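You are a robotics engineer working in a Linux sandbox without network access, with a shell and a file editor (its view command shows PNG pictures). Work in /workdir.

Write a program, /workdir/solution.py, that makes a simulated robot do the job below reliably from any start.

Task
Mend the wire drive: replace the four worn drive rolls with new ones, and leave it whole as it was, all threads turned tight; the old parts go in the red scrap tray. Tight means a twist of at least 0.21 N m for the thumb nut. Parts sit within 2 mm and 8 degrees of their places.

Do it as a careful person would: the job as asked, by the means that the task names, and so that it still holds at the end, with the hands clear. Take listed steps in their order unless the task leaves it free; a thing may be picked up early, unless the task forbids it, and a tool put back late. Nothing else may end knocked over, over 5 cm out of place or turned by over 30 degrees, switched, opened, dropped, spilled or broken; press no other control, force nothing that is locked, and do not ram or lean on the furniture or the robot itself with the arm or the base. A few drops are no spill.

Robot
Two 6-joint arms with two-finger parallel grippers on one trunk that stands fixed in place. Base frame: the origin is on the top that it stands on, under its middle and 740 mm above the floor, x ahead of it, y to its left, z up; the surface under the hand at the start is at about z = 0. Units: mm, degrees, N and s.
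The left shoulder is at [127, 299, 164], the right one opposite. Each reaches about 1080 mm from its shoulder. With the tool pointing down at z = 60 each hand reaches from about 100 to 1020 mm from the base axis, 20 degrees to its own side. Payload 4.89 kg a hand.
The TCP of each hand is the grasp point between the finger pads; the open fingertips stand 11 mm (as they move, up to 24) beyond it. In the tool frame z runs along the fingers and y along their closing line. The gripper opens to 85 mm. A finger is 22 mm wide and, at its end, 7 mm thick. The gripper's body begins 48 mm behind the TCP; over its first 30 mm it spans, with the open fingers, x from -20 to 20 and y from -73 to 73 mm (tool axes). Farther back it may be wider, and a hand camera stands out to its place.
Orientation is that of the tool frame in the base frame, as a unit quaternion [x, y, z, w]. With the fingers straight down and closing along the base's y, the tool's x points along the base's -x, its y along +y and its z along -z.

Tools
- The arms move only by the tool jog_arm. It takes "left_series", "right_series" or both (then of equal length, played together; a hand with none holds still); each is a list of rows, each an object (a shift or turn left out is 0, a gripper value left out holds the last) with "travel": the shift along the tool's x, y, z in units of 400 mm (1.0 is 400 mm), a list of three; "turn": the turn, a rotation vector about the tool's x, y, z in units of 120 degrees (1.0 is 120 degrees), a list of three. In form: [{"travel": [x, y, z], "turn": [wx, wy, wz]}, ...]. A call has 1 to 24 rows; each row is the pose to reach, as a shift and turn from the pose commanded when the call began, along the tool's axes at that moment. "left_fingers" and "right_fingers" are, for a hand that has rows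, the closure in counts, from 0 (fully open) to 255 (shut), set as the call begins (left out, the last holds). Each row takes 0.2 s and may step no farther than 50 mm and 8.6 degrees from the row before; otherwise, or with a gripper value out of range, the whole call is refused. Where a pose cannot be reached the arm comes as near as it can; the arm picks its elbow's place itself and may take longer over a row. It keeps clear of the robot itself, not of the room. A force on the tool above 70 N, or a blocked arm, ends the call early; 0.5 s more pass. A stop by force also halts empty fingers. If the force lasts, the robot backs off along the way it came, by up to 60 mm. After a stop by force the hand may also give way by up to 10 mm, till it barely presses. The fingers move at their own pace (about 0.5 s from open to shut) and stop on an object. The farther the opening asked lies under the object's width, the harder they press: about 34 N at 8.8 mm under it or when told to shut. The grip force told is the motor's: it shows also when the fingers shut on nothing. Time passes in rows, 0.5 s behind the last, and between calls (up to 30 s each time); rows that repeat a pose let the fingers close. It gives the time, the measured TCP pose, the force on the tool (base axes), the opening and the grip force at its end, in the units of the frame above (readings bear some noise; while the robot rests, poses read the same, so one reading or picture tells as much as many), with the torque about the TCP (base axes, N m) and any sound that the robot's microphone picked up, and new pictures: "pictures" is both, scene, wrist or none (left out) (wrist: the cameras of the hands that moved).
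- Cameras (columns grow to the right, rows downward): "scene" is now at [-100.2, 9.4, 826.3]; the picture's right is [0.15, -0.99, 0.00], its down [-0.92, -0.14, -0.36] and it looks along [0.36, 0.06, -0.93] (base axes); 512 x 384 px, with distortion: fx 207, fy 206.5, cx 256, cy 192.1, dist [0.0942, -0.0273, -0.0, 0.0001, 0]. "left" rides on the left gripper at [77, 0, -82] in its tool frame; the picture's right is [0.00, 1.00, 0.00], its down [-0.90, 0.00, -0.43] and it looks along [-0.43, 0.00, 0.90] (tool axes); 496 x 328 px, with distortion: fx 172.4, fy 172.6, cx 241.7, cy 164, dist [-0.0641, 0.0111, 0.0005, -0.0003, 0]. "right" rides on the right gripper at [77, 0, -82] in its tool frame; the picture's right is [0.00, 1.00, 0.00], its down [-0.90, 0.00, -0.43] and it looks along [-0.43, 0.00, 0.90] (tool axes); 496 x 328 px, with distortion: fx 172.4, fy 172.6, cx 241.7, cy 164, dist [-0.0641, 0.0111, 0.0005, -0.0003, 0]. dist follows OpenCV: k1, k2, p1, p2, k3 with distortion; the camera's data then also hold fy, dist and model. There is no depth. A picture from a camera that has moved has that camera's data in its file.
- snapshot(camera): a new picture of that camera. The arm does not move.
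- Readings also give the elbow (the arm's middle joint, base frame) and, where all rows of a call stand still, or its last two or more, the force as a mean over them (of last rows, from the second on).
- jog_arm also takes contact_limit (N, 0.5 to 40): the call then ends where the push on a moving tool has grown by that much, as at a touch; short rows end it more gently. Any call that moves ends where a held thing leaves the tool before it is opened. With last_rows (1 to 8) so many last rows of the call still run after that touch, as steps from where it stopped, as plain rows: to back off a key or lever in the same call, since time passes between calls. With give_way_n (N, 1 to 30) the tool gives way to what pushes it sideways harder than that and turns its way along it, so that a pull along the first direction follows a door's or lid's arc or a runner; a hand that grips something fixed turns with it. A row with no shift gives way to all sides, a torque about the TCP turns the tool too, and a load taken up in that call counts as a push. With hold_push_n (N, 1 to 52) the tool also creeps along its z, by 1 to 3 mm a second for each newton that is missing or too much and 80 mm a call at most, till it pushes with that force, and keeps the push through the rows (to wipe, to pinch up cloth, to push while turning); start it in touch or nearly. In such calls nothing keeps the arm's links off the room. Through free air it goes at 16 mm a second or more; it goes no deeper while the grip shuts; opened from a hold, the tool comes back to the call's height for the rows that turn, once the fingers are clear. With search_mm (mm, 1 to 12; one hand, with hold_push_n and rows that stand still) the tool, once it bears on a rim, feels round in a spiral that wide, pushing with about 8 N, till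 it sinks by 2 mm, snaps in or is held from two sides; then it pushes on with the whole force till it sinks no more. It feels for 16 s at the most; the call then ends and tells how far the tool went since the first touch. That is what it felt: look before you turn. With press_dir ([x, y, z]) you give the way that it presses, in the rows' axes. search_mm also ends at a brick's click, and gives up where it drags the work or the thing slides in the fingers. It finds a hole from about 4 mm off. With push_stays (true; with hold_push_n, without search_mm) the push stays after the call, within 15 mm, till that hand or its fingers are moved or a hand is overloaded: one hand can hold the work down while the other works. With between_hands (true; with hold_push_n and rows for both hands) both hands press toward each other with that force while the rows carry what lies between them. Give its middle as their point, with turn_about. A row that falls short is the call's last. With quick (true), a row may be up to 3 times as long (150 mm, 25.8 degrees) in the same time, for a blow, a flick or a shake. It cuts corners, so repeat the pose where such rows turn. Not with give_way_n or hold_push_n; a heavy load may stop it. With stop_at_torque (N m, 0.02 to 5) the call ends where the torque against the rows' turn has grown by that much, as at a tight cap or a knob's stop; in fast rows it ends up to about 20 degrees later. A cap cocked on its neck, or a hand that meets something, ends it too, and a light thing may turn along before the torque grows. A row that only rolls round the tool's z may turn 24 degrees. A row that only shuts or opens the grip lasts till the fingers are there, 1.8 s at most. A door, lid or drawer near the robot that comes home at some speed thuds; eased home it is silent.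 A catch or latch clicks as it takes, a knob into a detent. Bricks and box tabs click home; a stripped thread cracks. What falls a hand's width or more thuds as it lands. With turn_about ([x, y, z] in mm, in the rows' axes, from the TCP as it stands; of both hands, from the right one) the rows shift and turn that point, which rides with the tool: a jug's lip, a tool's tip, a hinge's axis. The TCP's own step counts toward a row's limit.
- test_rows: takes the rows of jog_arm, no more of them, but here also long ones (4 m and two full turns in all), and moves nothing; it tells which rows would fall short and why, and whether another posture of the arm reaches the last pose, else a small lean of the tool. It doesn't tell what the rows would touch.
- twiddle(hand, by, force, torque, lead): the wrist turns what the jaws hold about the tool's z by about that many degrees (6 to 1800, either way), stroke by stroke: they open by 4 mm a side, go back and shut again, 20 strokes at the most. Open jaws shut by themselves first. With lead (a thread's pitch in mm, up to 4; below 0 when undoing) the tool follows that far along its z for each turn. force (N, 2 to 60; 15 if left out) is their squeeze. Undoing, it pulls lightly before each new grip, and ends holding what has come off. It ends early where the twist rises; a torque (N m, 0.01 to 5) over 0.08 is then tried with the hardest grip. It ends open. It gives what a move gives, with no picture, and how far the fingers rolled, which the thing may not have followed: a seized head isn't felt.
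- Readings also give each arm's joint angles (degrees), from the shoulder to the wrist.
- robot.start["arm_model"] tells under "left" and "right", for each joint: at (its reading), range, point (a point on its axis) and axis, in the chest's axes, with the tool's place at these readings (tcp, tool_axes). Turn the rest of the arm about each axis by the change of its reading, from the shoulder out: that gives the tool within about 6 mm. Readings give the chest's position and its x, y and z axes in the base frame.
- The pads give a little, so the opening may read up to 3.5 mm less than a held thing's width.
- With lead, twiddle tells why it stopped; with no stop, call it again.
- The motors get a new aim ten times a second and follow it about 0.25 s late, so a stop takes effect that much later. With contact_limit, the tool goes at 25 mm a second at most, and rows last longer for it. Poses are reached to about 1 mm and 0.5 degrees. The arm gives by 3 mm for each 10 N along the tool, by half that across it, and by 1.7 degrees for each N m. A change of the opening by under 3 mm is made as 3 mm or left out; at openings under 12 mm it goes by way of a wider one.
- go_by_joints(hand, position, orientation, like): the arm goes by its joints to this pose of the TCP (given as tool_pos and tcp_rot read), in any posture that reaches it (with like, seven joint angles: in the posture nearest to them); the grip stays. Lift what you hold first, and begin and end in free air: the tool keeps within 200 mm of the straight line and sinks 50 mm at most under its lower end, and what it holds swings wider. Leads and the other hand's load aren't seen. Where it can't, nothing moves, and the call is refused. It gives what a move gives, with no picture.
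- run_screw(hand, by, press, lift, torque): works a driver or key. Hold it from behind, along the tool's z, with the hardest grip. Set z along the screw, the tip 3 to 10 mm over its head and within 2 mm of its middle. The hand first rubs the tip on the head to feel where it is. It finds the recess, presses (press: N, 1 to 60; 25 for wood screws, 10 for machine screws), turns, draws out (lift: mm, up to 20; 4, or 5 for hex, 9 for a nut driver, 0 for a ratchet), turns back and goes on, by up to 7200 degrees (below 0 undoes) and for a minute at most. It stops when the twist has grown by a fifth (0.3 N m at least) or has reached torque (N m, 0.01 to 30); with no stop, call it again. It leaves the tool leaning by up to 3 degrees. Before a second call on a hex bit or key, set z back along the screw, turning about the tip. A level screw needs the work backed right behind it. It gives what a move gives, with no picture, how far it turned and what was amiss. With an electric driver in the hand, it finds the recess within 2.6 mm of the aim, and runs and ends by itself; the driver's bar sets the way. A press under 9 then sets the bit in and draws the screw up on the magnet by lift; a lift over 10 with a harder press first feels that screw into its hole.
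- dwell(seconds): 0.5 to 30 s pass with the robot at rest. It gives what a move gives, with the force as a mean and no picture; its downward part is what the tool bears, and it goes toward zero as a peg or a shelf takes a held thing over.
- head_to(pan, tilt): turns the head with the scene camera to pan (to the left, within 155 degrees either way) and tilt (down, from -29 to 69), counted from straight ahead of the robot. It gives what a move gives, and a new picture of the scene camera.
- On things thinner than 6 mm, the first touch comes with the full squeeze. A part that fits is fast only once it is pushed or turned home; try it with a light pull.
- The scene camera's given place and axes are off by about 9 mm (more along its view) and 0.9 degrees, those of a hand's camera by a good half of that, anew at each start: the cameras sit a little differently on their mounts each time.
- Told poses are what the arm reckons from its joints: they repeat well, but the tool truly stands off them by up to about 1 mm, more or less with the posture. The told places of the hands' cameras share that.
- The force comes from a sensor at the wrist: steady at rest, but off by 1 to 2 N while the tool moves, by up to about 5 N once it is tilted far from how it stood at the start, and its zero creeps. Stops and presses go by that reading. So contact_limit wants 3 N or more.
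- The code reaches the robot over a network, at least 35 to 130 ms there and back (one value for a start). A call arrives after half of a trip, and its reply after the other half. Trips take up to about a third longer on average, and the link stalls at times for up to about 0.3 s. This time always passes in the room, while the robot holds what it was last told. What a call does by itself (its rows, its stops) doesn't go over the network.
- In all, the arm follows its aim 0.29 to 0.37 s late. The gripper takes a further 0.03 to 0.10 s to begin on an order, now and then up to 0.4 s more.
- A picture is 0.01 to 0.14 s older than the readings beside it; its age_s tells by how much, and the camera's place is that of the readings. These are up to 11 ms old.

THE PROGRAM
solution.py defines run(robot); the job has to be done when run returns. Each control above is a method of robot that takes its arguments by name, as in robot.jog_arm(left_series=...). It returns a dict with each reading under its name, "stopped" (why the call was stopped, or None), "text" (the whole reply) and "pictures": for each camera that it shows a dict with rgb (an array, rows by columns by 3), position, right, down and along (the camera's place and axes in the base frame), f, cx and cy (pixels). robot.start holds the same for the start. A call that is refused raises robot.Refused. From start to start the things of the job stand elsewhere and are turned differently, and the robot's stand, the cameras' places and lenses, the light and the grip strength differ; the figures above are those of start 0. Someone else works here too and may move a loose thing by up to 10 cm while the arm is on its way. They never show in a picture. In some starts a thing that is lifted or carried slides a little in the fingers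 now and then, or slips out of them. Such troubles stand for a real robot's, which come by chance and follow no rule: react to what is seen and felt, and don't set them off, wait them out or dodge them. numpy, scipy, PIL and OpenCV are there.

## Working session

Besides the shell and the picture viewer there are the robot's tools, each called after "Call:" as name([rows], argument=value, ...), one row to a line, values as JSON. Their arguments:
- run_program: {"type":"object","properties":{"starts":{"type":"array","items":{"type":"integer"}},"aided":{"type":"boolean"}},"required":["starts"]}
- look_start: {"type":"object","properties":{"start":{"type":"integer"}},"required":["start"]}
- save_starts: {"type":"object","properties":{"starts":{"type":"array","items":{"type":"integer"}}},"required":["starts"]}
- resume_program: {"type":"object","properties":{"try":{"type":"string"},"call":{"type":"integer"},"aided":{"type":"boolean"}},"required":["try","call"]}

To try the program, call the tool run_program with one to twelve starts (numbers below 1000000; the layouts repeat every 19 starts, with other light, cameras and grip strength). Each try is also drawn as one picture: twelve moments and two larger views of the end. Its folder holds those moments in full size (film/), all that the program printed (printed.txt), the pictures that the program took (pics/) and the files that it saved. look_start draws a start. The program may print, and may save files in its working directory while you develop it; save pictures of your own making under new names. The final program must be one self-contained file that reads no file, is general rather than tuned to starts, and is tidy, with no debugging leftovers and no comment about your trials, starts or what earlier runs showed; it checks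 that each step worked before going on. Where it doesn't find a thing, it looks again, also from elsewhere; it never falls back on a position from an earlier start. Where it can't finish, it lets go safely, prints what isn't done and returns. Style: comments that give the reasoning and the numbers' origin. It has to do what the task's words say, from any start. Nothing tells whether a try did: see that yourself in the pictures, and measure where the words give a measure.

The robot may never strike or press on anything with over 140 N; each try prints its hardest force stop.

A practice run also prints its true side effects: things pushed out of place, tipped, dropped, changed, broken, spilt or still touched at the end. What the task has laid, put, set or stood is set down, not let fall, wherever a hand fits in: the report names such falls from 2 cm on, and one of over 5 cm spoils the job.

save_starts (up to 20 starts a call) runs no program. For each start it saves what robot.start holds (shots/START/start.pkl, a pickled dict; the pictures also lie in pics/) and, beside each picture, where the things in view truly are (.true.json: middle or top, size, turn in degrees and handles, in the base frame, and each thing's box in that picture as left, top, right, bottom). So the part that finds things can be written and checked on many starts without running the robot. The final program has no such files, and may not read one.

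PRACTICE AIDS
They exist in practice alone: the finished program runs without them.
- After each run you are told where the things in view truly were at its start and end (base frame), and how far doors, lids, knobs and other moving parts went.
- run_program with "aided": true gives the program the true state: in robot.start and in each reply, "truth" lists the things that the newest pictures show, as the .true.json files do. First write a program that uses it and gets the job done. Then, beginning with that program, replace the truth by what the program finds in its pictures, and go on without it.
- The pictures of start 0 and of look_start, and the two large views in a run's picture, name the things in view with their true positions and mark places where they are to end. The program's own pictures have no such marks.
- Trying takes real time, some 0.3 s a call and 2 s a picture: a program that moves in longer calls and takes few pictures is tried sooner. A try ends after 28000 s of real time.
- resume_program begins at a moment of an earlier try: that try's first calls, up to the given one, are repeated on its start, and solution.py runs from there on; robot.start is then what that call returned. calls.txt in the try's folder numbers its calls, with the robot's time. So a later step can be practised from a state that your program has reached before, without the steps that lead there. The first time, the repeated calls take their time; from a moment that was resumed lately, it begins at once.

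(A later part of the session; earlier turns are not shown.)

```bash
cd /workdir && cat src/e_job.py; cat dev/debug.py; cat build.sh
```

```text
# The look before a grip is taken from this far above it: the fingers are then higher than anything loose.
HOVER = 50.
# How far over its seat a part first meets the pins or studs.
ENTRY = {NEW: 20., PLATE: 19., NUT: 3.5}


def grip_pose(part, yaw, tilt=0.):
    """A leaning pad dips its corner, so it is drawn back by as much."""
    back = GRIP_HEIGHT + 4 + 9 * abs(unit(tilt)[1])
    return Pose(part.top - 4 * UP - back * tool_axes(yaw, tilt)[:, 2], yaw, tilt)


class Job:
    def __init__(self, robot):
        self.robot = robot
        self.hands = [Hand(robot, "left"), Hand(robot, "right")]
        self.hand = None
        self.room = Room(self.hands)
        self.held = None
        self.shaft_angles = {}

    # Moving about

    def switch(self, hand):
        if hand is not self.hand:
            self.withdraw()
            if self.hand:
                self.hand.park()
            self.hand = hand
            hand.unpark()

    def withdraw(self):
        if self.hand:
            self.go(self.hub(300))
            self.hand.ready()

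    def hub(self, z):
        return Pose(np.array([*self.hand.drive.top[:2], z]), 0., 0.)

    def clearance(self, hand, poses, width, held=None, without=None):
        if not all(hand.in_range(pose) for pose in poses):
            return -np.inf
        return gap(np.vstack([hand.body(pose, width, held) for pose in poses]), self.room.boxes(hand, without))

    def go(self, goal, width=None):
        """Go by the lowest clear way, so that what slips has not far to fall."""
        hand = self.hand
        start, goal = hand.aim, hand.lapped(goal)
        boxes, widest = self.room.boxes(hand), max(hand.width, width or 0)

        def room_at(pose):
            return gap(hand.body(pose, widest, self.held), boxes) if hand.in_range(pose, 174) else -50.

        def shortfall(way):
            # 10 mm to spare, but less next to an end that has less itself.
            return max(min(10, *(room - .5 + .1 * apart(pose.pos, end.pos) for end, room in ends)) - room_at(pose)
                       for a, b in zip([start] + way, way) for pose in line(a, b, 10.))

        def lifted(pose, z):
            return raised(pose, max(z - pose.pos[2], 0))

        ends = [(pose, room_at(pose)) for pose in (start, goal)]
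        heights = [max(start.pos[2], goal.pos[2], z) for z in (0, 165, 330)]
        ways = [[goal]] + [[lifted(start, z), *via, lifted(goal, z), goal] for z in heights for via in ([], [self.hub(z)])]
        way = next((way for way in ways if shortfall(way) <= 0), None) or min(ways, key=shortfall)
        dbg("  go", hand.side[0], goal.pos, round(goal.yaw), round(goal.tilt), "way", [i for i, w in enumerate(ways) if w is way], round(shortfall(way), 1), [round(r, 1) for _, r in ends])  #D
        if shortfall(way) > 8:
            raise Trouble("there is no clear way")
        for pose in way:
            if pose is goal or np.linalg.norm(pose.pos - hand.aim.pos) + abs(pose.yaw - hand.aim.yaw) > 1:
                hand.move(pose, width=width)
                hand.trim()

    # Looking

    def look(self, centre, half=200):
        view = self.hand.view()
        self.room.note(view, centre, half, self.held)
        dbg("  parts", [(p.kind.name[0], *p.top[:2].round().astype(int).tolist(), round(p.angle)) for p in self.room.parts])  #D
        return view

    def over(self, point, z, yaw):
        """The pose that puts the camera straight above a point."""
        return self.hand.lapped(Pose(np.array([*point[:2], z]) + CAMERA_ASIDE * level(yaw), yaw, 0.))

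    def get_bearings(self):
        for hand in self.hands:
            hand.park()
        for pan in (0, 30, -30):
            scene = View(self.robot.head_to(pan=pan, tilt=66)["pictures"]["scene"])
            seen = find_rectangle(scene, PLATE, [350, 0, PLATE_TOP], 500)
            if seen:
                break
        else:
            raise Trouble("the wire drive isn't to be seen")
        LOG.append(dict(side="scene", pic=scene.picture, tag="scene"))  #D
        drive = seen
        for hand in self.hands:
            hand.drive = drive
            self.room.place_drive(drive)
            self.switch(hand)
            self.persist(self.calibrate_hand)
            drive = hand.drive
        # The scene camera is off by more than the hands' are now: turn it till it shows the plate where they do.
        rays = [(part.top - scene.eye) @ scene.axes for part in (seen, drive)]
        scene.remount(np.append(np.zeros(3), np.degrees(np.cross(*rays) / (rays[0] @ rays[1]))))
        self.room.place_furniture(scene, drive)
        self.survey(lambda: len(self.room.overviews) >= 3 and len(self.room.all(NEW)) >= 4 and self.room.all(TRAY))

    def calibrate_hand(self):
        """Views from two heights and with the wrist turned all ways tell the camera's errors from the plate's place."""
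        hand = self.hand
        self.go(self.over(hand.drive.top, 300, hand.drive.angle - 90))
        views = [hand.view()]
        drive = find_rectangle(views[0], PLATE, hand.drive.top, 250) or hand.drive
        for along, turn in ((-1, 90), (-1, 0), (1, 0), (1, -90), (0, -180)):
            self.go(self.over(placed(drive, [72 * along * hand.sign, 0, 0]), 160, drive.angle - 90 + turn * hand.sign))
            views.append(hand.view())
        hand.mount, hand.drive = calibrate(views, drive)
        self.room.place_drive(hand.drive)

    def survey(self, enough):
        """Look over the bench from one high place after another, till enough is found."""
        self.room.overviews = []
        for along, across in ((-200, 0), (0, 110), (250, 50), (150, -170), (-120, -150), (-200, 130), (400, -50), (250, 160)):
            spot = placed(self.hand.drive, [along, across, 0])
            poses = [self.over(spot, 320, yaw) for yaw in (0, 90, -90, 180)]
            pose = next((pose for pose in poses if self.clearance(self.hand, [pose], 85, self.held) > 10), None)
            if pose:
                self.go(pose, None if self.held else 85)
                self.room.overviews.append(self.look(spot, 380))
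                if enough():
                    return True
        return False

    def locate(self, kind, near):
        """The part of a kind that is nearest to a place. Worn rolls count only outside the tray."""
        def wanted():
            return [part for part in self.room.all(kind) if kind is not WORN or not self.room.in_tray(part.top)]

        if not wanted() and not self.survey(wanted):
            raise Trouble(f"no {kind.name} is to be found")
        return min(wanted(), key=lambda part: apart(part.top, near))

    # Gripping and setting down

    def choose_grip(self, part, turn):
        """Switch to the best hand for a part and give its pose: upright and ready to fit where there is room."""
        kind, options = part.kind, []
        for hand, tilt, twist in product(self.hands, (0, 15, -15, 30, -30), np.arange(0, 360, 180 if kind is PLATE else 15)):
            pose = hand.lapped(grip_pose(part, part.angle - turn + twist, tilt))
            room = self.clearance(hand, [raised(pose, z) for z in (0, 20, HOVER)], kind.opening, without=part)
            if room > 2:
                indirect = tilt or (kind.period and twist % kind.period)
                cost = (100 * bool(indirect) + abs(tilt) + 50 * (hand is not self.hand) + 3 * max(15 - room, 0)
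                        + abs(pose.yaw - self.hand.aim.yaw) / 10)
                options.append((cost, hand, pose))
        for cost, hand, pose in sorted(options, key=lambda option: option[0]):
            self.switch(hand)
            way = line(raised(hand.aim, 100), raised(pose, 150))
            if hand.reaches(way[::-6][::-1] + [pose]):
                dbg("  grip", hand.side, round(cost), pose, len(options))  #D
                return pose
            dbg("  unreachable", hand.side, round(cost), pose)  #D
        raise Trouble(f"no hand can get at the {kind.name}")

    def pick(self, kind, near, turn=0.):
        """Pick a loose part up. It may have been moved since it was seen, so the grip rests on a last close look."""
        for _ in range(8):
            part = self.locate(kind, near)
            rough = self.choose_grip(part, turn)
            hand = self.hand
            self.go(raised(rough, HOVER), kind.opening)
            view = self.look(part.top)
            there = [other for other in self.room.all(kind) if apart(other.top, part.top) < 24]
            near = part.top
            if not there:
                continue
            self.room.forget(there[0])
            exact = measure(view, there[0])
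            if not exact:
                continue
            part = exact[0]
            self.room.add(part)
            pose = self.choose_grip(part, turn)
            if self.hand is hand and apart(pose.pos, rough.pos) < 10 and abs(pose.yaw - rough.yaw) < 12:
                self.go(raised(pose, HOVER - 20))
                self.grasp(part, pose)
                self.room.forget(part)
                self.inspect_grip()
                hand.move(raised(pose, HOVER - 10), 15)
                return
        raise Trouble(f"the {kind.name} could not be pinned down")

    def grasp(self, part, pose):
        hand, kind = self.hand, part.kind
        if hand.move(pose, 4, contact_limit=6) and hand.pos[2] > pose.pos[2] + 2.5:
            raise Trouble(f"the fingers met something on their way round the {kind.name}")
        # 10 mm under the part's width gives the full squeeze; the pads then give by up to 3.5 mm.
        hand.fingers(kind.width - 10)
        dbg("  grasp", kind.name, hand.pos - pose.pos, hand.width)  #D
        if abs(hand.width - kind.width) > 4.5:
            raise Trouble(f"the fingers did not close on the {kind.name}")
        self.hold(part)

    def hold(self, part):
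        hand = self.hand
        offset = (part.top - hand.pos) @ hand.axes * [1, 0, 1]
        self.held = Held(part.kind, offset, 0. if part.kind is PLATE else part.angle - hand.yaw, hand.aim.tilt)

    def inspect_grip(self):
        """Measure the part in the fingers. Gives how far it is from where it was taken to be."""
        hand, held = self.hand, self.held
        guess = Part(held.kind, hand.pos + hand.axes @ held.offset, hand.yaw + held.turn)
        found = measure(hand.view(), guess, hand.yaw, hand.tilt - held.tilt, loose=True)
        if not found:
            return np.inf
        part, tilt = found
        self.held = Held(held.kind, (part.top - hand.pos) @ hand.axes, part.angle - hand.yaw, hand.tilt - tilt)
        dbg("  held", self.held.offset, round(wrap(self.held.turn, held.kind.period or 360), 2), round(self.held.tilt, 2), "moved", self.held.offset - held.offset)  #D
        return np.linalg.norm(self.held.offset - held.offset)

    def pose_for(self, top, yaw):
        """The pose that holds the part level with its top at a place."""
        return self.hand.lapped(Pose(top - tool_axes(yaw, self.held.tilt) @ self.held.offset, yaw, self.held.tilt))

    def release(self, rise=HOVER):
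        hand = self.hand
        hand.fingers(self.held.kind.width + 8)
        self.held = None
        hand.move(raised(hand.aim, rise), 15)

    def set_down(self, top, yaw):
        """Lower the part till it bears, and let go."""
        hand, held = self.hand, self.held
        pose = self.pose_for(top, yaw)
        self.go(raised(pose, 35))
        if not hand.move(raised(pose, 8), 5, contact_limit=8):
            hand.move(raised(pose, -10), 1.5, contact_limit=6)
        dbg("  set down", hand.pos - pose.pos, hand.reply[hand.side + "_ft_force"])  #D
        if hand.pos[2] > pose.pos[2] + 10:
            raise Trouble(f"something lies where the {held.kind.name} was to go")
        self.release()
        self.room.add(Part(held.kind, top, yaw + held.turn))

    def free_spot(self):
        """Bare bench near the hand and the drive, with room to grip this part and its neighbours from any side."""
        hand, kind = self.hand, self.held.kind
        woods = [view.mask("wood") for view in self.room.overviews]
        spots = [placed(hand.drive, [along, across, kind.height])
                 for along, across in product(np.arange(-300, 460, 20.), np.arange(-260, 220, 20.))]
        spots.sort(key=lambda top: apart(top, hand.drive.top) + .3 * apart(top, hand.pos))
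        boxes = self.room.boxes(hand)
        for margin, top in product((45, 25, 12), spots):
            for yaw in hand.drive.angle + np.array((0, 180, 90, -90) if kind is PLATE else (-90, 90)):
                ends = (kind.length - kind.width) / 2 * level(yaw)
                spine = np.linspace(top - ends, top + ends, 7 if kind is PLATE else 1)
                if self.room.in_tray(top) or gap(np.insert(spine, 3, kind.width / 2, 1), boxes) < margin:
                    continue
                rims = np.vstack([circle(point * [1, 1, 0], r) for point in spine for r in (12, kind.width / 2 + 15)])
                if np.max([np.nan_to_num(view.sample(wood, rims)) for view, wood in zip(self.room.overviews, woods)], 0).min() < .5:
                    continue
                yaws = sorted((yaw, yaw + 180), key=lambda y: abs(self.pose_for(top, y).yaw - hand.aim.yaw))
                for pose in (self.pose_for(top, y) for y in yaws):
                    poses = [raised(p, z) for p in (pose, pose._replace(tilt=0.)) for z in (0, HOVER, 130)]
                    if self.clearance(hand, poses, kind.opening) > 12:
                        return top, pose.yaw
        raise Trouble(f"there is no free spot for the {kind.name}")

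    def put_aside(self):
        top, yaw = self.free_spot()
        for _ in range(3):
            self.go(raised(self.pose_for(top, yaw), HOVER))
            self.look(top)
            planned = top
            top, yaw = self.free_spot()
            if apart(top, planned) < 70:
                break
        self.set_down(top, yaw)
        return top

    def tray_poses(self, hand, tray):
        """Where a hand looks into the tray from and sets its four rolls down, fingers closing along its length."""
        spots = [placed(tray, [32 * along, 28 * across, TRAY_FLOOR + WORN.height]) for along in (1, -1) for across in (1, -1)]
        look = hand.lapped(Pose(placed(tray, [0, 0, 150]), wrap(tray.angle, 180), 0.))
        look = look._replace(pos=look.pos + 45 * level(look.yaw))
        return [look] + [hand.lapped(grip_pose(Part(WORN, top, 0), look.yaw - 90 * hand.sign)) for top in spots]

    def scrap(self):
        """Set the held roll down in the tray, which is looked at on arrival since it may have been moved."""
        hand = self.hand
        for _ in range(4):
            tray = self.locate(TRAY, hand.pos)
            self.go(self.tray_poses(hand, tray)[0])
            view = self.look(tray.top)
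            if any(apart(now.top, tray.top) < 25 for now in self.room.all(TRAY)):
                break
        tray, red = self.locate(TRAY, hand.pos), view.mask("red")
        for pose in self.tray_poses(hand, tray)[1:]:
            top = pose.pos - GRIP_HEIGHT * UP
            if view.mean(red, circle(top, 14)) > .8 and self.clearance(hand, [pose], WORN.width + 8, self.held) > 1:
                return self.set_down(top, pose.yaw)
        raise Trouble("there is no room in the tray that this hand reaches")

    # Work on the drive

    def seated(self, kind, seat):
        drive = self.hand.drive
        return Part(kind, placed(drive, seat), drive.angle)

    def work_yaw(self, kind):
        """The fingers close across the plate, but along it on a roll, where the other roll is in the way."""
        drive = self.hand.drive
        yaws = [self.hand.lapped(Pose(drive.top, drive.angle + turn - 90 * (kind is not PLATE), 0.)) for turn in (0, 180)]
        return min((pose.yaw for pose in yaws if self.hand.in_range(pose, 140)), key=lambda yaw: abs(yaw - self.hand.aim.yaw))

    def take_off(self, kind, seat):
        part = self.seated(kind, seat)
        pose = grip_pose(part, self.work_yaw(kind))
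        self.go(raised(pose, 45), kind.opening)
        self.grasp(part, pose)
        if self.hand.move(raised(pose, 25), 4, contact_limit=20):
            raise Trouble(f"the {kind.name} sticks")
        self.hand.move(raised(pose, 48), 15)

    def undo_nut(self, seat):
        hand, nut = self.hand, self.seated(NUT, seat)
        pose = grip_pose(nut, self.work_yaw(NUT))
        self.go(raised(pose, 25), NUT.opening)
        if hand.move(pose, 4, contact_limit=6):
            raise Trouble("the fingers met something on their way round the thumb nut")
        # A call makes some 900 degrees, and the nut is on by about 2200.
        if not any("come off" in hand.twiddle(by=-1800, force=20, lead=-THREAD_PITCH, torque=.6) for _ in range(5)):
            raise Trouble("the thumb nut does not come off")
        hand.fingers(NUT.width - 10)
        self.hold(nut._replace(top=hand.pos - GRIP_HEIGHT * UP))
        hand.move(raised(hand.aim, 18), 6)
        self.put_aside()

    def remove_plate(self):
        self.take_off(PLATE, [0, 0, PLATE_TOP])
        self.put_aside()

    def read_shafts(self):
        """Seen from straight above, the shafts' hexagons shine against the rust of the worn rolls."""
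        hand = self.hand
        for pair in ((0, 1), (2, 3)):
            tops = [placed(hand.drive, ROLL_SEATS[k]) for k in pair]
            self.go(self.over(np.mean(tops, 0), 160, hand.drive.angle - 90), 85)
            view = hand.view()
            for k, top in zip(pair, tops):
                self.shaft_angles[k] = hex_angle(view, top, 1)[0]
                dbg("  shaft", k, hex_angle(view, top, 1))  #D

    def scrap_roll(self, k):
        tray = self.locate(TRAY, self.hand.pos)
        self.switch(max(self.hands, key=lambda hand: (
            sum(self.clearance(hand, [raised(pose, 20), pose], 48, without=tray) > -25 for pose in self.tray_poses(hand, tray)), hand is self.hand)))
        self.take_off(WORN, ROLL_SEATS[k])
        self.scrap()

    def bring(self, kind, seat, angle):
        """Fetch a part and hold it over its seat. One that sits askew in the fingers is set down and gripped anew."""
        near = self.hand.drive.top
        for _ in range(5):
            across = self.hand.drive.angle - 90 * (kind is not PLATE)
            self.pick(kind, near, angle - across if kind.period else 0.)
            for moved in (False, True):
                # The guide tubes beside the rolls leave the fingers 9 degrees either way.
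                if abs(self.held.tilt) > 4 or (kind is NEW and abs(wrap(angle - self.held.turn - across, 60)) > 9):
                    break
                if moved:
                    return
                self.go(raised(self.pose_for(self.seated(kind, seat).top, self.work_yaw(kind)), 148 - seat[2] - GRIP_HEIGHT + 6 * (kind is NUT)))
                if self.inspect_grip() > (1.2 if kind is NUT else 6):
                    break
            near = self.put_aside()
        raise Trouble(f"the {kind.name} could not be gripped squarely")

    def seat(self, seat, angle):
        """Lower the held part onto its pins or stud; where it stays high, try again a little to each side."""
        hand, kind = self.hand, self.held.kind
        top, yaw = self.seated(kind, seat).top, self.work_yaw(kind)
        swing = {NEW: 5., PLATE: .5, NUT: 0.}[kind]
        misses = [(0, 0, 0), (0, 0, swing), (0, 0, -swing)] + [(*xy, 0) for r, n in ((1.5, 4), (3, 8)) for xy in polygon(n, r)]
        for dx, dy, turn in misses:
            off = wrap(angle - self.held.turn - yaw, kind.period) if kind.period else 0.
            pose = self.pose_for(top + [dx, dy, 0], yaw + off + turn)
            hand.move(raised(pose, ENTRY[kind] + 4), 10)
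            hand.trim()
            hand.move(raised(pose, -4), 1.2, contact_limit=5)
            high = hand.pos[2] - pose.pos[2]
            dbg("  seat", kind.name, (round(dx, 1), round(dy, 1), turn), hand.pos - pose.pos, round(hand.yaw - pose.yaw, 2), hand.reply[hand.side + "_ft_force"])  #D
            if 1.5 < high < {NEW: 10.5, PLATE: 16, NUT: 0}[kind]:
                wiggle = [Pose(raised(pose, high).pos + .7 * level(a), pose.yaw + swing * unit(a)[1], pose.tilt) for a in range(30, 720, 45)]
                hand.play(wiggle + [raised(pose, high)] * 2, hold_push_n=6)
                hand.sync()
                high = hand.pos[2] - pose.pos[2]
                dbg("  wiggled", hand.pos - pose.pos)  #D
            if high < 1.7:
                return
            hand.move(raised(pose, ENTRY[kind] + 4), 6)
            self.inspect_grip()
        raise Trouble(f"the {kind.name} does not go onto its seat")

    def press_home(self):
        self.hand.play([self.hand.aim] * 5, hold_push_n=12)
        self.hand.sync()
        dbg("  pressed", self.hand.pos)  #D
        self.release()

    def fit_roll(self, k):
        self.bring(NEW, ROLL_SEATS[k], self.shaft_angles[k])
        self.seat(ROLL_SEATS[k], self.shaft_angles[k])
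        self.press_home()
        measure(self.hand.view(), self.seated(NEW, ROLL_SEATS[k]), self.hand.yaw, loose=True)

    def fit_plate(self):
        seat = np.array([0, 0, PLATE_TOP])
        self.bring(PLATE, seat, self.hand.drive.angle)
        self.seat(seat, self.hand.drive.angle)
        self.press_home()
        measure(self.hand.view(), self.seated(PLATE, seat), self.hand.yaw, loose=True)

    def fit_nut(self, seat):
        # The nut starts on its thread some six turns above its seat.
        start = seat + 7.7 * UP
        self.bring(NUT, start, 0.)
        self.seat(start, 0.)
        self.held = None
        hand = self.hand
        for _ in range(4):
            if hand.twiddle(by=1800, force=20, lead=THREAD_PITCH, torque=.35):
                break
        pose = grip_pose(self.seated(NUT, seat), self.work_yaw(NUT) + 15)
        hand.move(pose, width=NUT.opening)
        zero = hand.twist
        hand.fingers(23)
        for step in range(1, 17):
            hand.move(pose._replace(yaw=pose.yaw - 2 * step))
            dbg("  twist", round(hand.twist - zero, 3), hand.width)  #D
            if hand.twist - zero > .25:
                break
        hand.fingers(NUT.opening)
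        hand.move(raised(hand.aim, 30), 15)
        hand.view()

    def persist(self, step, *arguments):
        dbg("STEP", step.__name__, arguments, round(self.hand.reply["time"]))  #D
        TAG[0] = step.__name__  #D
        try:
            return step(*arguments)
        except Trouble as trouble:
            dbg("TROUBLE", trouble)  #D
            hand = self.hand
            if self.held and hand.width > self.held.kind.width - 6:
                raise
            self.held = None
            hand.view()
            hand.move(raised(hand.aim, 80), 10)
            hand.view()
            self.survey(lambda: len(self.room.overviews) >= 3)
            raise

    def mend(self):
        self.get_bearings()
        for seat in NUT_SEATS:
            self.persist(self.undo_nut, seat)
        self.persist(self.remove_plate)
        self.persist(self.read_shafts)
        for k in range(4):
            self.persist(self.scrap_roll, k)
        for k in range(4):
            self.persist(self.fit_roll, k)
        self.persist(self.fit_plate)
        for seat in NUT_SEATS:
            self.persist(self.fit_nut, seat)
        self.withdraw()


def run(robot):
    job = Job(robot)
    try:
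        job.mend()
        print("done")
    except Trouble as trouble:
        print("Not finished:", trouble)


import pickle, traceback
np.set_printoptions(precision=2, suppress=True, linewidth=200)
LOG, TAG, LAST = [], ["start"], {}
def dbg(*a):
    with open('dbg.txt', 'a') as f: print(*a, file=f)
def log(hand, reply):
    LOG.append(dict(tag=TAG[0], side=hand.side, pic=reply['pictures'][hand.side], mp=hand.pos, mR=hand.axes, w=hand.width, truth=reply.get('truth'), mount=hand.mount, t=reply.get('time')))
    near = [(t['name'][:5], t['centre'], t.get('yaw'), t.get('size')) for t in reply.get('truth') or [] if 'centre' in t and np.linalg.norm(hand.pos - t['centre']) < 40]
    dbg("  pic", len(LOG) - 1, hand.pos, near or "")
_run = run
def run(robot):
    try: _run(robot)
    except Exception: dbg(traceback.format_exc()); print(traceback.format_exc()[-600:])
    pickle.dump(LOG, open('log.pkl', 'wb'))
#!/bin/bash
# build.sh dev|final
cd /workdir
if [ "$1" = final ]; then cat src/*.py | grep -v '#D$' > solution.py; else cat src/*.py dev/debug.py $2 > solution.py; fi
python -c "import ast;ast.parse(open('solution.py').read())" && wc -l solution.py
```

```bash
cd /workdir; cat dev/lib.py dev/data.py dev/mont.py; ls runs runs/012_start6
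```

```text
import sys,glob,pickle,time; sys.path.insert(0,'/workdir/dev')
for f in sorted(glob.glob('/workdir/src/*.py')): exec(compile(open(f).read(),f,'exec'))
dbg=lambda *a:None
np.set_printoptions(precision=2,suppress=True,linewidth=220)
def save(ims,cols,out='v/a.png'):
    h=max(i.shape[0] for i in ims); w=max(i.shape[1] for i in ims); M=np.zeros((h*((len(ims)+cols-1)//cols),w*cols,3),np.uint8)
    for k,i in enumerate(ims):
        i=np.clip(np.nan_to_num(i),0,255); M[k//cols*h:k//cols*h+i.shape[0],k%cols*w:k%cols*w+i.shape[1]]=i if i.ndim==3 else i[...,None]
    cv2.imwrite('/workdir/'+out,M[...,::-1])
def rgbplan(v,c,half,step): return np.dstack([v.plan(v.rgb[...,k],np.array(c,float),half,step)[0] for k in range(3)])[::-1,::-1]
class FH:
    def __init__(s,l): s.pos=np.array(l['mp']); s.axes=np.array(l['mR']); s.width=l['w']
def V(l,mount=np.zeros(6)): return View(l['pic'],mount,FH(l) if 'mp' in l else None)
import pickle,glob
def load(name): return pickle.load(open(f'/workdir/runs/{name}/log.pkl','rb'))
SETS={int(d.split('start')[1]):load(d) for d in ['010_start2','011_start5','011_start6','011_start7','011_start10','011_start13','011_start18']}
def truth(L,name):
    for l in L:
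        t=[t for t in (l.get('truth') or []) if t['name']==name and 'centre' in t]
        if t: return t
import sys,glob,numpy as np
from PIL import Image, ImageDraw
def mont(files,cols,scale,rot,out,crop=None):
    ims=[]
    for f in files:
        im=Image.open(f).convert('RGB')
        if crop: im=im.crop(crop)
        if rot: im=im.rotate(180)
        im=im.resize((int(im.width*scale),int(im.height*scale)),Image.LANCZOS)
        ImageDraw.Draw(im).text((3,3),f.split('/')[-1],fill=(0,255,0))
        ims.append(im)
    w=max(i.width for i in ims);h=max(i.height for i in ims)
    M=Image.new('RGB',(w*cols,h*((len(ims)+cols-1)//cols)))
    for k,i in enumerate(ims): M.paste(i,(k%cols*w,k//cols*h))
    M.save(out)
if __name__=='__main__':
    d,cols,scale,rot=sys.argv[1],int(sys.argv[2]),float(sys.argv[3]),int(sys.argv[4])
    crop=None; a=sys.argv[5:]
    if a and ',' in a[0]: crop=tuple(map(int,a[0].split(','))); a=a[1:]
    files=[f for n in a for f in sorted(glob.glob(f'{d}/pics/{n.zfill(3) if n.isdigit() else n}*.png'))]
    mont(files,cols,scale,rot,'v/a.png',crop)
runs:
002_start0
003_start0
004_start0
005_start0
006_start0
007_start0
008_start0
009_start0
010_start13
010_start18
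010_start2
010_start5
010_start6
010_start7
011_start10
011_start13
011_start18
011_start5
011_start6
011_start7
012_start0
012_start13
012_start6

runs/012_start6:
calls.txt
dbg.txt
film
film.png
log.pkl
pics
printed.txt
solution.py
```

```bash
cd /workdir && grep -v "  go \|  parts" runs/012_start6/dbg.txt | cut -c1-220
```

```text
STEP calibrate_hand () 26
  pic 1 [372.3 129.  300.6] 
  pic 2 [292.9 133.4 159.9] 
  pic 3 [370.1  56.5 159.7] 
  pic 4 [370.  200.2 160.1] 
  pic 5 [293.2 124.4 160.1] 
  pic 6 [216.3 128.7 159.5] 
calibrate [ -2.27  -0.96  17.25  -0.2    0.06  -0.07 300.83 120.03  90.09] 0.65 6
STEP calibrate_hand () 66
  pic 7 [377.8 120.6 299.9] 
  pic 8 [294.4 115.3 159.6] 
  pic 9 [371.8 192.3 160.8] 
  pic 10 [371.6  47.7 159.8] 
  pic 11 [294.5 124.8 159.9] 
  pic 12 [217.5 119.7 159.6] 
calibrate [  0.37   6.85  -1.22   0.02  -0.06  -0.11 300.25 120.13  89.98] 0.66 6
walls 455.0 595.0
leaflet [439.25 103.46   2.33] 0.6333636033038298
  pic 13 [377.8 -80.3 319.6] 
  pic 14 [267.2 120.4 320.2] 
  pic 15 [250.5 292.8 319.9] 
STEP undo_nut (array([-92.,   0., 113.]),) 100
  twiddle [299.9  27.8 129.4] 44.9 None ion: [0.1, -0.1, 164.0] | chest axes: [[1.0, 0.0, 0.0], [0.0, 1.0, 0.0], [0.0, 0.0, 1.0]] | head pan, tilt: [-0.1, 66.1] | fingers rolled: -920.0 | strokes: 6
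  twiddle [299.5  27.8 132.8] 44.9 None ion: [0.1, -0.1, 164.0] | chest axes: [[1.0, 0.0, 0.0], [0.0, 1.0, 0.0], [0.0, 0.0, 1.0]] | head pan, tilt: [-0.1, 66.1] | fingers rolled: -900.0 | strokes: 6
  twiddle [299.6  28.2 139.3] 29.9 it has come off its thread and is still held [0.0, 1.0, 0.0], [0.0, 0.0, 1.0]] | head pan, tilt: [-0.1, 66.1] | fingers rolled: -360.0 | strokes: 3 | stopped: it has come off its thread
  pic 16 [180.2  99.2  81. ] [('thumb', [180.0, 99.0, 58.0], 90.0, [30.0, 30.0, 18.0])]
  set down [ 0.42 -0.06  0.9 ] [-0.2, 0.5, 0.2]
STEP undo_nut (array([ 92.,   0., 113.]),) 302
  twiddle [299.1 211.2 129.6] 44.9 None ion: [0.1, -0.1, 164.0] | chest axes: [[1.0, 0.0, 0.0], [0.0, 1.0, 0.0], [0.0, 0.0, 1.0]] | head pan, tilt: [-0.1, 66.1] | fingers rolled: -930.0 | strokes: 6
  twiddle [299.8 211.8 133.3] 44.9 None ion: [0.1, -0.1, 164.0] | chest axes: [[1.0, 0.0, 0.0], [0.0, 1.0, 0.0], [0.0, 0.0, 1.0]] | head pan, tilt: [-0.1, 66.1] | fingers rolled: -720.0 | strokes: 5
  twiddle [300.2 211.9 140.1] 29.9 it has come off its thread and is still held [0.0, 1.0, 0.0], [0.0, 0.0, 1.0]] | head pan, tilt: [-0.1, 66.1] | fingers rolled: -540.0 | strokes: 4 | stopped: it has come off its thread
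  pic 17 [180.1 240.   81.1] [('thumb', [180.0, 240.0, 57.0], 91.0, [30.0, 30.0, 18.0])]
  set down [-0.11  0.54  1.8 ] [0.2, 0.7, 0.6]
STEP remove_plate () 507
  grasp keeper plate [0.25 0.17 0.3 ] 55.9
  pic 18 [ 100.3 -159.8   71.8] [('keepe', [100.0, -160.0, 54.0], -90.0, [216.0, 56.0, 8.0])]
  set down [-0.07 -0.07  0.8 ] [-0.7, 0.3, -2.3]
STEP read_shafts () 536
  pic 19 [378.5  82.3 158.6] 
  shaft 0 (np.float64(-0.44988622206325873), np.float64(9.4674685803242))
  shaft 1 (np.float64(0.6040645932162428), np.float64(10.96547036814526))
  pic 20 [377.7 157.9 159.2] 
  shaft 2 (np.float64(1.2770619333833644), np.float64(9.489974604719446))
  shaft 3 (np.float64(0.37989540066040556), np.float64(9.511828363040703))
STEP scrap_roll (0,) 543
  grasp worn roll [-0.04 -0.03 -0.7 ] 40.0
  pic 21 [297.6 -85.4 149.7] [('worn ', [297.0, -85.0, 132.0], -80.0, [40.0, 40.0, 12.0])]
  set down [0.19 0.1  0.3 ] [-0.5, -0.1, 0.6]
STEP scrap_roll (1,) 568
  grasp worn roll [-0.14 -0.12 -0.2 ] 40.0
  pic 22 [298.  -88.1 149.8] [('worn ', [298.0, -88.0, 131.0], 100.0, [40.0, 40.0, 12.0])]
  set down [-0.18  0.43 -0.1 ] [-0.3, 0.4, 0.7]
STEP scrap_roll (2,) 603
  grasp worn roll [-0.16 -0.13  0.1 ] 40.0
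  pic 23 [297.1 -84.2 149.4] [('worn ', [297.0, -84.0, 130.0], 105.0, [40.0, 40.0, 12.0])]
  set down [0.25 0.03 0.1 ] [-0.2, 0.1, 0.1]
STEP scrap_roll (3,) 637
  grasp worn roll [-0.46 -0.02  0.  ] 40.0
  pic 24 [297.1 -83.9 150.7] [('worn ', [297.0, -84.0, 132.0], 105.0, [40.0, 40.0, 12.0])]
  set down [0.08 0.03 0.  ] [-0.3, 0.6, -0.1]
STEP fit_roll (0,) 671
  grip right 1 Pose(pos=array([130.28, 166.16,  25.  ]), yaw=np.float64(88.17888482061096), tilt=0) 141
  pic 25 [129.5 165.7  73.8] 
  measure new roll [129.43 166.54  12.    27.43  -0.  ] 1.0
  grip right 0 Pose(pos=array([129.43, 166.54,  25.  ]), yaw=np.float64(89.4376358218024), tilt=0) 143
  grasp new roll [-0.43  0.66 -0.4 ] 40.0
  pic 26 [129.  167.2  24.6] [('new d', [129.0, 166.0, 6.0], -122.0, [40.0, 40.0, 12.0])]
  measure new roll [128.83 165.88  12.68  29.    -0.09] 1.0
  held [ 1.31  0.15 11.93] -2.87 0.01 moved [ 0.67  0.15 -0.67]
  pic 27 [281.3  81.7 147. ] [('new d', [280.0, 82.0, 128.0], 148.0, [40.0, 40.0, 12.0])]
  measure new roll [280.3   81.82 134.94 -62.87   0.06] 1.0
  held [ 1.    0.07 12.06] -2.93 -0.06 moved [-0.31 -0.08  0.13]
  seat new roll (0, 0, 0) [-0.45 -0.11  0.44] -0.31 [-0.3, -0.3, 0.1]
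  pressed [280.3  82.   98.5]
  pic 28 [280.6  82.3 143.5] 
  measure new roll [279.68  82.47  86.51  89.98  -0.03] 1.0
STEP fit_roll (1,) 700
  grip right 11 Pose(pos=array([336.31, 304.14,  25.  ]), yaw=np.float64(117.11260287341591), tilt=0) 61
  pic 29 [335.9 304.8  72.3] 
  measure new roll [335.29 303.02  12.     1.41  -0.  ] 1.0
  grip right 2 Pose(pos=array([335.29, 303.02,  25.  ]), yaw=np.float64(119.50174221660106), tilt=0) 59
  grasp new roll [-0.39 -0.12 -1.5 ] 40.0
  pic 30 [334.9 302.9  23.5] [('new d', [335.0, 303.0, 6.0], -90.0, [40.0, 40.0, 12.0])]
  measure new roll [335.04 302.43  12.73   0.12  -0.42] 1.0
  held [ 0.46  0.12 10.77] 0.85 0.32 moved [ 0.39  0.12 -0.73]
  pic 31 [320.6  82.4 145. ] [('new d', [321.0, 83.0, 128.0], -29.0, [40.0, 40.0, 12.0])]
  measure new roll [321.47  82.46 134.39  60.97  -0.01] 1.0
  held [ 0.94 -0.1  10.61] -0.59 0.35 moved [ 0.48 -0.22 -0.16]
  seat new roll (0, 0, 0) [0.43 0.1  1.19] -0.05 [-0.4, -0.3, -0.7]
  pressed [320.3  82.1  97.7]
  pic 32 [319.9  81.8 141.9] 
  measure new roll [320.98  82.12  86.79  89.98  -0.47] 1.0
STEP fit_roll (2,) 732
  grip left 99 Pose(pos=array([492.31, 384.14,  25.  ]), yaw=np.float64(59.4583526187673), tilt=0) 35
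  pic 33 [493.8 385.8  76.6] 
  measure new roll [490.9  384.67  12.     0.52   0.  ] 1.0
  grip left 33 Pose(pos=array([490.9 , 384.67,  25.  ]), yaw=np.float64(59.12986825551858), tilt=0) 33
  grasp new roll [1.5  1.33 1.2 ] 40.0
  pic 34 [492.4 386.   26.2] [('new d', [491.0, 384.0, 6.0], -150.0, [40.0, 40.0, 12.0])]
  measure new roll [491.64 383.91  12.67   0.42  -0.29] 1.0
  held [ 2.2  -0.33 13.53] 1.2 0.38 moved [ 0.28 -0.33 -0.67]
  pic 35 [283.9 159.  149.6] [('new d', [282.0, 159.0, 128.0], 155.0, [40.0, 40.0, 12.0])]
  measure new roll [282.35 158.81 134.02 -58.68   0.2 ] 1.0
  held [ 1.71 -0.19 15.56] 2.03 0.37 moved [-0.5   0.14  2.03]
  seat new roll (0, 0, 0) [ 1.92  0.73 12.03] 0.3 [-0.4, -0.1, 0.1]
  pic 36 [281.6 157.8 126. ] [('new d', [279.0, 158.0, 104.0], 154.0, [40.0, 40.0, 12.0])]
  measure new roll [279.72 157.46 110.85   1.12  -0.39] 1.0
  held [ 1.9  -0.37 15.14] 5.65 0.5 moved [ 0.19 -0.18 -0.42]
  seat new roll (0, 0, 5.0) [-0.13 -0.09 10.04] -0.17 [-0.1, -0.1, -1.4]
  wiggled [ 0.47 -0.39  0.84]
  pressed [282.5 158.  102. ]
  pic 37 [282.4 158.2 148.2] 
  measure new roll [280.3  157.9   86.59  90.09  -0.01] 1.0
STEP fit_roll (3,) 796
  grip left 115 Pose(pos=array([301.29, 448.6 ,  26.67]), yaw=np.float64(5.253663836598584), tilt=-15) 57
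  pic 38 [300.7 449.4  75.3] 
  measure new roll [296.33 446.85  12.    19.98   0.  ] 1.0
  grip left 115 Pose(pos=array([301.32, 447.22,  26.67]), yaw=np.float64(4.190798753366725), tilt=-15) 57
  grasp new roll [-0.42  0.48 -0.57] 40.0
  pic 39 [300.9 447.7  26.1] [('new d', [295.0, 447.0, 6.0], 170.0, [40.0, 40.0, 12.0])]
  measure new roll [295.92 447.24  12.78  19.48  -0.28] 1.0
  held [ 1.42 -0.13 14.16] 16.3 -14.55 moved [ 0.56 -0.13 -0.66]
  pic 40 [324.6 360.3  74.2] [('new d', [319.0, 360.0, 54.0], 166.0, [40.0, 40.0, 12.0])]
  set down [0.21 0.3  0.96] [-0.7, -0.2, 0.3]
  grip left 2 Pose(pos=array([320.46, 360.06,  25.  ]), yaw=np.float64(16.097478555817908), tilt=0) 112
  pic 41 [320.6 360.2  74.7] 
  measure new roll [320.81 360.84  12.    15.     0.  ] 1.0
  grip left 0 Pose(pos=array([320.81, 360.84,  25.  ]), yaw=np.float64(15.362653764569455), tilt=0) 111
  grasp new roll [ 0.39  0.26 -0.1 ] 40.0
  pic 42 [321.2 361.1  24.9] [('new d', [320.0, 361.0, 6.0], 166.0, [40.0, 40.0, 12.0])]
  measure new roll [320.43 360.73  12.89  15.65  -0.22] 1.0
  held [ 0.88 -0.1  12.  ] 0.64 0.42 moved [ 0.39 -0.1  -0.89]
  pic 43 [321.9 158.8 147. ] [('new d', [321.0, 158.0, 128.0], 150.0, [40.0, 40.0, 12.0])]
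  measure new roll [321.28 158.36 134.7    0.75   0.12] 1.0
  held [ 0.7  -0.39 12.3 ] 3.97 0.23 moved [-0.18 -0.29  0.29]
  seat new roll (0, 0, 0) [-0.24 -0.21  0.7 ] 0.15 [-1.2, 0.2, 0.4]
  pressed [321.9 158.3  98.9]
  pic 44 [322.2 158.3 144.7] 
  measure new roll [321.35 158.13  86.45  90.09  -0.22] 1.0
STEP fit_plate () 845
  grip right 59 Pose(pos=array([ 100.17, -159.82,   21.  ]), yaw=np.float64(-90.01511115162793), tilt=0) 8
  pic 45 [ 102.  -159.    68.4] 
  measure keeper plate [ 100.64 -159.51    8.     90.2     0.  ] 0.69
  grip right 0 Pose(pos=array([ 100.64, -159.51,   21.  ]), yaw=np.float64(-89.8003757689016), tilt=0) 8
  grasp keeper plate [ 0.56  0.41 -1.2 ] 55.9
  pic 46 [ 101.2 -159.1   19.8] [('keepe', [101.0, -161.0, 4.0], -90.0, [216.0, 56.0, 8.0])]
  measure keeper plate [ 101.8  -159.54    8.47  -89.88   -0.01] 0.26
  pic 47 [301.5 119.9 146.4] [('keepe', [301.0, 121.0, 131.0], 90.0, [216.0, 56.0, 8.0])]
  measure keeper plate [301.85 120.43 135.33  90.18   0.41] 0.26
  pic 48 [341.4 380.1  69.8] [('keepe', [340.0, 380.0, 54.0], -180.0, [216.0, 56.0, 8.0])]
  set down [ 0.73 -0.12  0.  ] [0.5, -0.1, -2.3]
  grip right 6 Pose(pos=array([340.32, 380.12,  21.  ]), yaw=np.float64(179.88150406104043), tilt=0) 8
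  pic 49 [340.3 380.1  70.8] 
  measure keeper plate [340.28 380.03   8.     0.01   0.  ] 0.68
  grip right 6 Pose(pos=array([340.28, 380.03,  21.  ]), yaw=np.float64(179.90316944657098), tilt=0) 8
  grasp keeper plate [ 0.12 -0.03  0.1 ] 55.9
  pic 50 [340.4 380.   21.1] [('keepe', [340.0, 380.0, 4.0], 180.0, [216.0, 56.0, 8.0])]
  measure keeper plate [340.3  380.21   8.76 179.99   0.11] 0.26
  pic 51 [300.4 120.3 148.4] [('keepe', [300.0, 121.0, 131.0], 90.0, [216.0, 56.0, 8.0])]
  measure keeper plate [300.59 120.38 135.63  89.98  -0.08] 0.28
  pic 52 [ 100.8 -160.3   71.1] [('keepe', [101.0, -160.0, 54.0], 90.0, [216.0, 56.0, 8.0])]
  set down [0.33 0.04 0.3 ] [-0.7, -0.2, -2.9]
  grip right 0 Pose(pos=array([ 100.17, -159.82,   21.  ]), yaw=np.float64(89.8815040610404), tilt=0) 8
  pic 53 [ 100.4 -160.5   70.8] 
  measure keeper plate [ 100.74 -159.59    8.     90.02   -0.  ] 0.7
  grip right 0 Pose(pos=array([ 100.74, -159.59,   21.  ]), yaw=np.float64(89.92112051697436), tilt=0) 8
  grasp keeper plate [-0.24  0.09 -0.5 ] 55.9
  pic 54 [ 100.5 -159.5   20.5] [('keepe', [101.0, -159.0, 4.0], 90.0, [216.0, 56.0, 8.0])]
  measure keeper plate [ 100.53 -159.66    8.55   89.96   -0.21] 0.26
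STOP [ 100.5 -159.7   61.1] ime: 937.5 | left_tool_pos: [-73.6, 240.9, 720.7] | left_tcp_rot: [0.706, 0.708, 0.001, -0.001] | left_ft_force: [-0.1, 0.0, -0.2] | left_ft_torque: [-0.01, 0.01, 0.03] | left_grip_width: 47.9
TROUBLE the right arm stopped: stopped in row 4 (right hand): the held thing left the tool; the commanded pose is now the measured one
  pic 55 [ 100.5 -159.7   61.1] 
  pic 56 [ 100.  -160.2  141.2] 
  pic 57 [377.4 -80.2 320.5] 
  pic 58 [266.5 120.4 320. ] 
  pic 59 [250.4 293.6 319.3] 
```

```bash
cd /workdir && tail -32 runs/012_start13/dbg.txt | cut -c1-330; echo ------; tail -22 runs/012_start0/dbg.txt | cut -c1-330; ls runs/012_start13/pics | tail -8; tail -5 runs/012_start0/calls.txt | cut -c1-600
```

```text
  go r [270.64  82.43 144.  ] 0 0 way [3] -0.5 [np.float64(32.0), np.float64(9.6)]
  grasp worn roll [ 0.16 -0.13  0.1 ] 39.9
  go r [ 321.92 -147.59  150.  ] -25 0 way [1] -1.9 [np.float64(8.9), np.float64(95.7)]
  pic 22 [ 321.6 -147.   150. ] [('worn ', [321.0, -147.0, 131.0], -115.0, [40.0, 40.0, 12.0])]
  parts [('w', 245, -138, 0), ('s', 281, -129, 155), ('k', 390, 380, 90), ('t', 308, 320, 0), ('n', 214, 310, 3), ('t', 150, -60, 70), ('n', 122, 220, -10), ('n', 104, 300, 19), ('n', 230, 414, 1)]
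  go r [264.06 -89.48  64.1 ] 65 0 way [0] -2.7 [np.float64(95.7), np.float64(12.7)]
  set down [-0.56  0.18  0.  ] [-0.1, 0.3, 0.8]
STEP scrap_roll (2,) 573
  go r [229.63 158.43 144.  ] 0 0 way [3] -0.5 [np.float64(31.0), np.float64(9.6)]
  grasp worn roll [ 0.37  0.07 -0.6 ] 39.9
  go r [ 321.92 -147.59  150.  ] -25 0 way [1] -2.6 [np.float64(9.6), np.float64(96.4)]
  pic 23 [ 322.1 -147.5  149.3] [('worn ', [321.0, -147.0, 131.0], -115.0, [40.0, 40.0, 12.0])]
  parts [('w', 245, -140, 0), ('w', 265, -91, 0), ('s', 281, -129, 155), ('k', 390, 380, 90), ('t', 308, 320, 0), ('n', 214, 310, 3), ('t', 150, -60, 70), ('n', 122, 220, -10), ('n', 104, 300, 19), ('n', 230, 414, 1)]
  go r [ 298.47 -167.12   63.4 ] 65 0 way [0] -2.7 [np.float64(96.4), np.float64(12.7)]
  set down [-0.27  0.02  0.2 ] [0.2, 0.2, 1.0]
STEP scrap_roll (3,) 601
  go r [270.63 158.43 144.  ] 0 0 way [3] -0.5 [np.float64(31.0), np.float64(9.6)]
  grasp worn roll [-0.53  0.17  0.2 ] 39.9
  go r [ 321.92 -147.59  150.  ] -25 0 way [1] -1.8 [np.float64(8.8), np.float64(95.5)]
STOP [312.1 -90.2 149.1] time: 617.5 | left_tool_pos: [-73.8, 241.6, 722.9] | left_tcp_rot: [0.706, 0.708, 0.0, 0.0] | left_ft_force: [-0.3, 0.0, -0.3] | left_ft_torque: [0.02, -0.08, 0.02] | left_grip_width: 85.2 | left_grasp_force: 0.1 | left_joint angles: [89.9, -4.0, 0.0, 20.0, 16.0, 90.0, 0.0] | left_elbow: [52.9, 450.0, 58
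TROUBLE the right arm stopped: stopped in row 6 (right hand): the held thing left the tool; the commanded pose is now the measured one
  pic 24 [312.1 -90.2 149.1] 
  pic 25 [312.  -90.7 229.4] 
  go r [327.15 -79.57 320.  ] 0 0 way [0] -117.2 [np.float64(119.6), np.float64(182.4)]
  pic 26 [327.7 -80.3 320.2] 
  parts [('w', 298, -163, 0), ('w', 244, -137, 0), ('w', 264, -88, 0), ('t', 150, -60, 0), ('n', 246, -56, -9), ('n', 122, 218, -8), ('s', 283, -131, 155), ('k', 390, 380, 90), ('t', 308, 320, 0), ('n', 214, 310, 3), ('n', 104, 300, 19), ('n', 230, 414, 1)]
  go r [217.14 120.42 320.  ] 0 0 way [0] -65.9 [np.float64(182.4), np.float64(75.9)]
  pic 27 [216.2 120.8 320.3] 
  parts [('w', 239, -131, 0), ('w', 295, -155, 0), ('w', 261, -82, 0), ('n', 245, -56, -28), ('n', 122, 218, -8), ('n', 214, 310, 4), ('n', 230, 414, 1), ('n', 104, 298, 20), ('k', 386, 378, 90), ('s', 281, -126, 155), ('t', 150, -60, 0), ('t', 308, 320, 0)]
  go r [200.12 293.43 320.  ] -90 0 way [0] -46.4 [np.float64(75.9), np.float64(58.6)]
  pic 28 [199.8 293.  320.3] 
  parts [('t', 310, 322, 0), ('n', 122, 220, -10), ('n', 214, 312, 5), ('n', 104, 300, 22), ('n', 230, 414, 2), ('k', 389, 382, 90), ('w', 239, -131, 0), ('w', 295, -155, 0), ('w', 261, -82, 0), ('n', 245, -56, -28), ('s', 281, -126, 155), ('t', 150, -60, 0)]
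------
  seat new roll (0, 0, 0) [-0.01  0.14  0.24] -0.04 [-0.3, -0.3, 1.5]
  pressed [270.9  81.8  98.5]
  pic 32 [271.5  81.3 144.2] 
  measure new roll [271.13  81.27  85.7   89.98   0.61] 1.0
STEP fit_roll (2,) 744
  grip right 117 Pose(pos=array([193.8 , 339.02,  26.67]), yaw=np.float64(27.129556060592122), tilt=15) 36
  go r [193.8  339.02  76.67] 27 15 way [1] -3.0 [np.float64(14.1), np.float64(15.7)]
  pic 33 [193.6 338.7  74.8] 
  parts [('n', 296, 375, 26), ('n', 196, 341, 24), ('t', 70, 199, 0), ('w', 216, -87, 175), ('w', 209, -137, 0), ('w', 152, -84, 0), ('w', 148, -135, 0), ('s', 182, -112, 175), ('k', 490, -121, 180), ('t', 330, -81, 70)]
  measure new roll [197.18 341.39  12.    24.48   0.  ] 1.0
  grip right 116 Pose(pos=array([192.63, 339.31,  26.67]), yaw=np.float64(24.570393144531934), tilt=15) 36
  go r [192.63 339.31  56.67] 25 15 way [0] -4.8 [np.float64(15.7), np.float64(14.8)]
  grasp new roll [-0.13 -0.61 -0.67] 40.0
  pic 34 [192.5 338.7  26. ] [('new d', [197.0, 341.0, 6.0], -4.0, [40.0, 40.0, 12.0])]
  measure new roll [197.27 340.92  11.85  24.36  -0.5 ] 0.93
  held [-1.41  0.03 15.04] 0.87 15.56 moved [0.15 0.03 0.12]
  go r [ 95.6  279.38  76.11] 180 16 way [0] -5.3 [np.float64(17.2), np.float64(22.6)]
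  pic 35 [ 96.1 279.   75.6] [('new d', [90.0, 279.0, 56.0], 151.0, [40.0, 40.0, 12.0])]
  parts [('n', 296, 375, 26), ('t', 70, 199, 0), ('w', 216, -87, 175), ('w', 209, -137, 0), ('w', 152, -84, 0), ('w', 148, -135, 0), ('s', 182, -112, 175), ('k', 490, -121, 180), ('t', 330, -81, 70)]
  go r [ 95.6  279.38  61.11] 180 16 way [0] -12.6 [np.float64(22.6), np.float64(22.6)]
STOP [ 95.9 279.1  52.2] [-71.2, 241.7, 721.6] | left_tcp_rot: [0.706, 0.708, -0.001, -0.001] | left_ft_force: [2.1, 0.2, -0.1] | left_ft_torque: [0.0, 0.29, 0.02] | left_grip_width: 48.1 | left_grasp_force: 0.1 | left_joint angles: [88.8, -4.7, 0.0, 21.1, 16.3, 89.8, -1.0] | left_elbow: [52.1, 455.0, 588.0] | right_tool_pos: [9
TROUBLE the right arm stopped: out of reach
182_right.json
182_right.png
184_right.json
184_right.png
186_right.json
186_right.png
188_right.json
188_right.png
222 755.2 s jog_arm
223 760.9 s jog_arm
224 761.0 s snapshot
225 762.4 s jog_arm
226 763.7 s jog_arm
```

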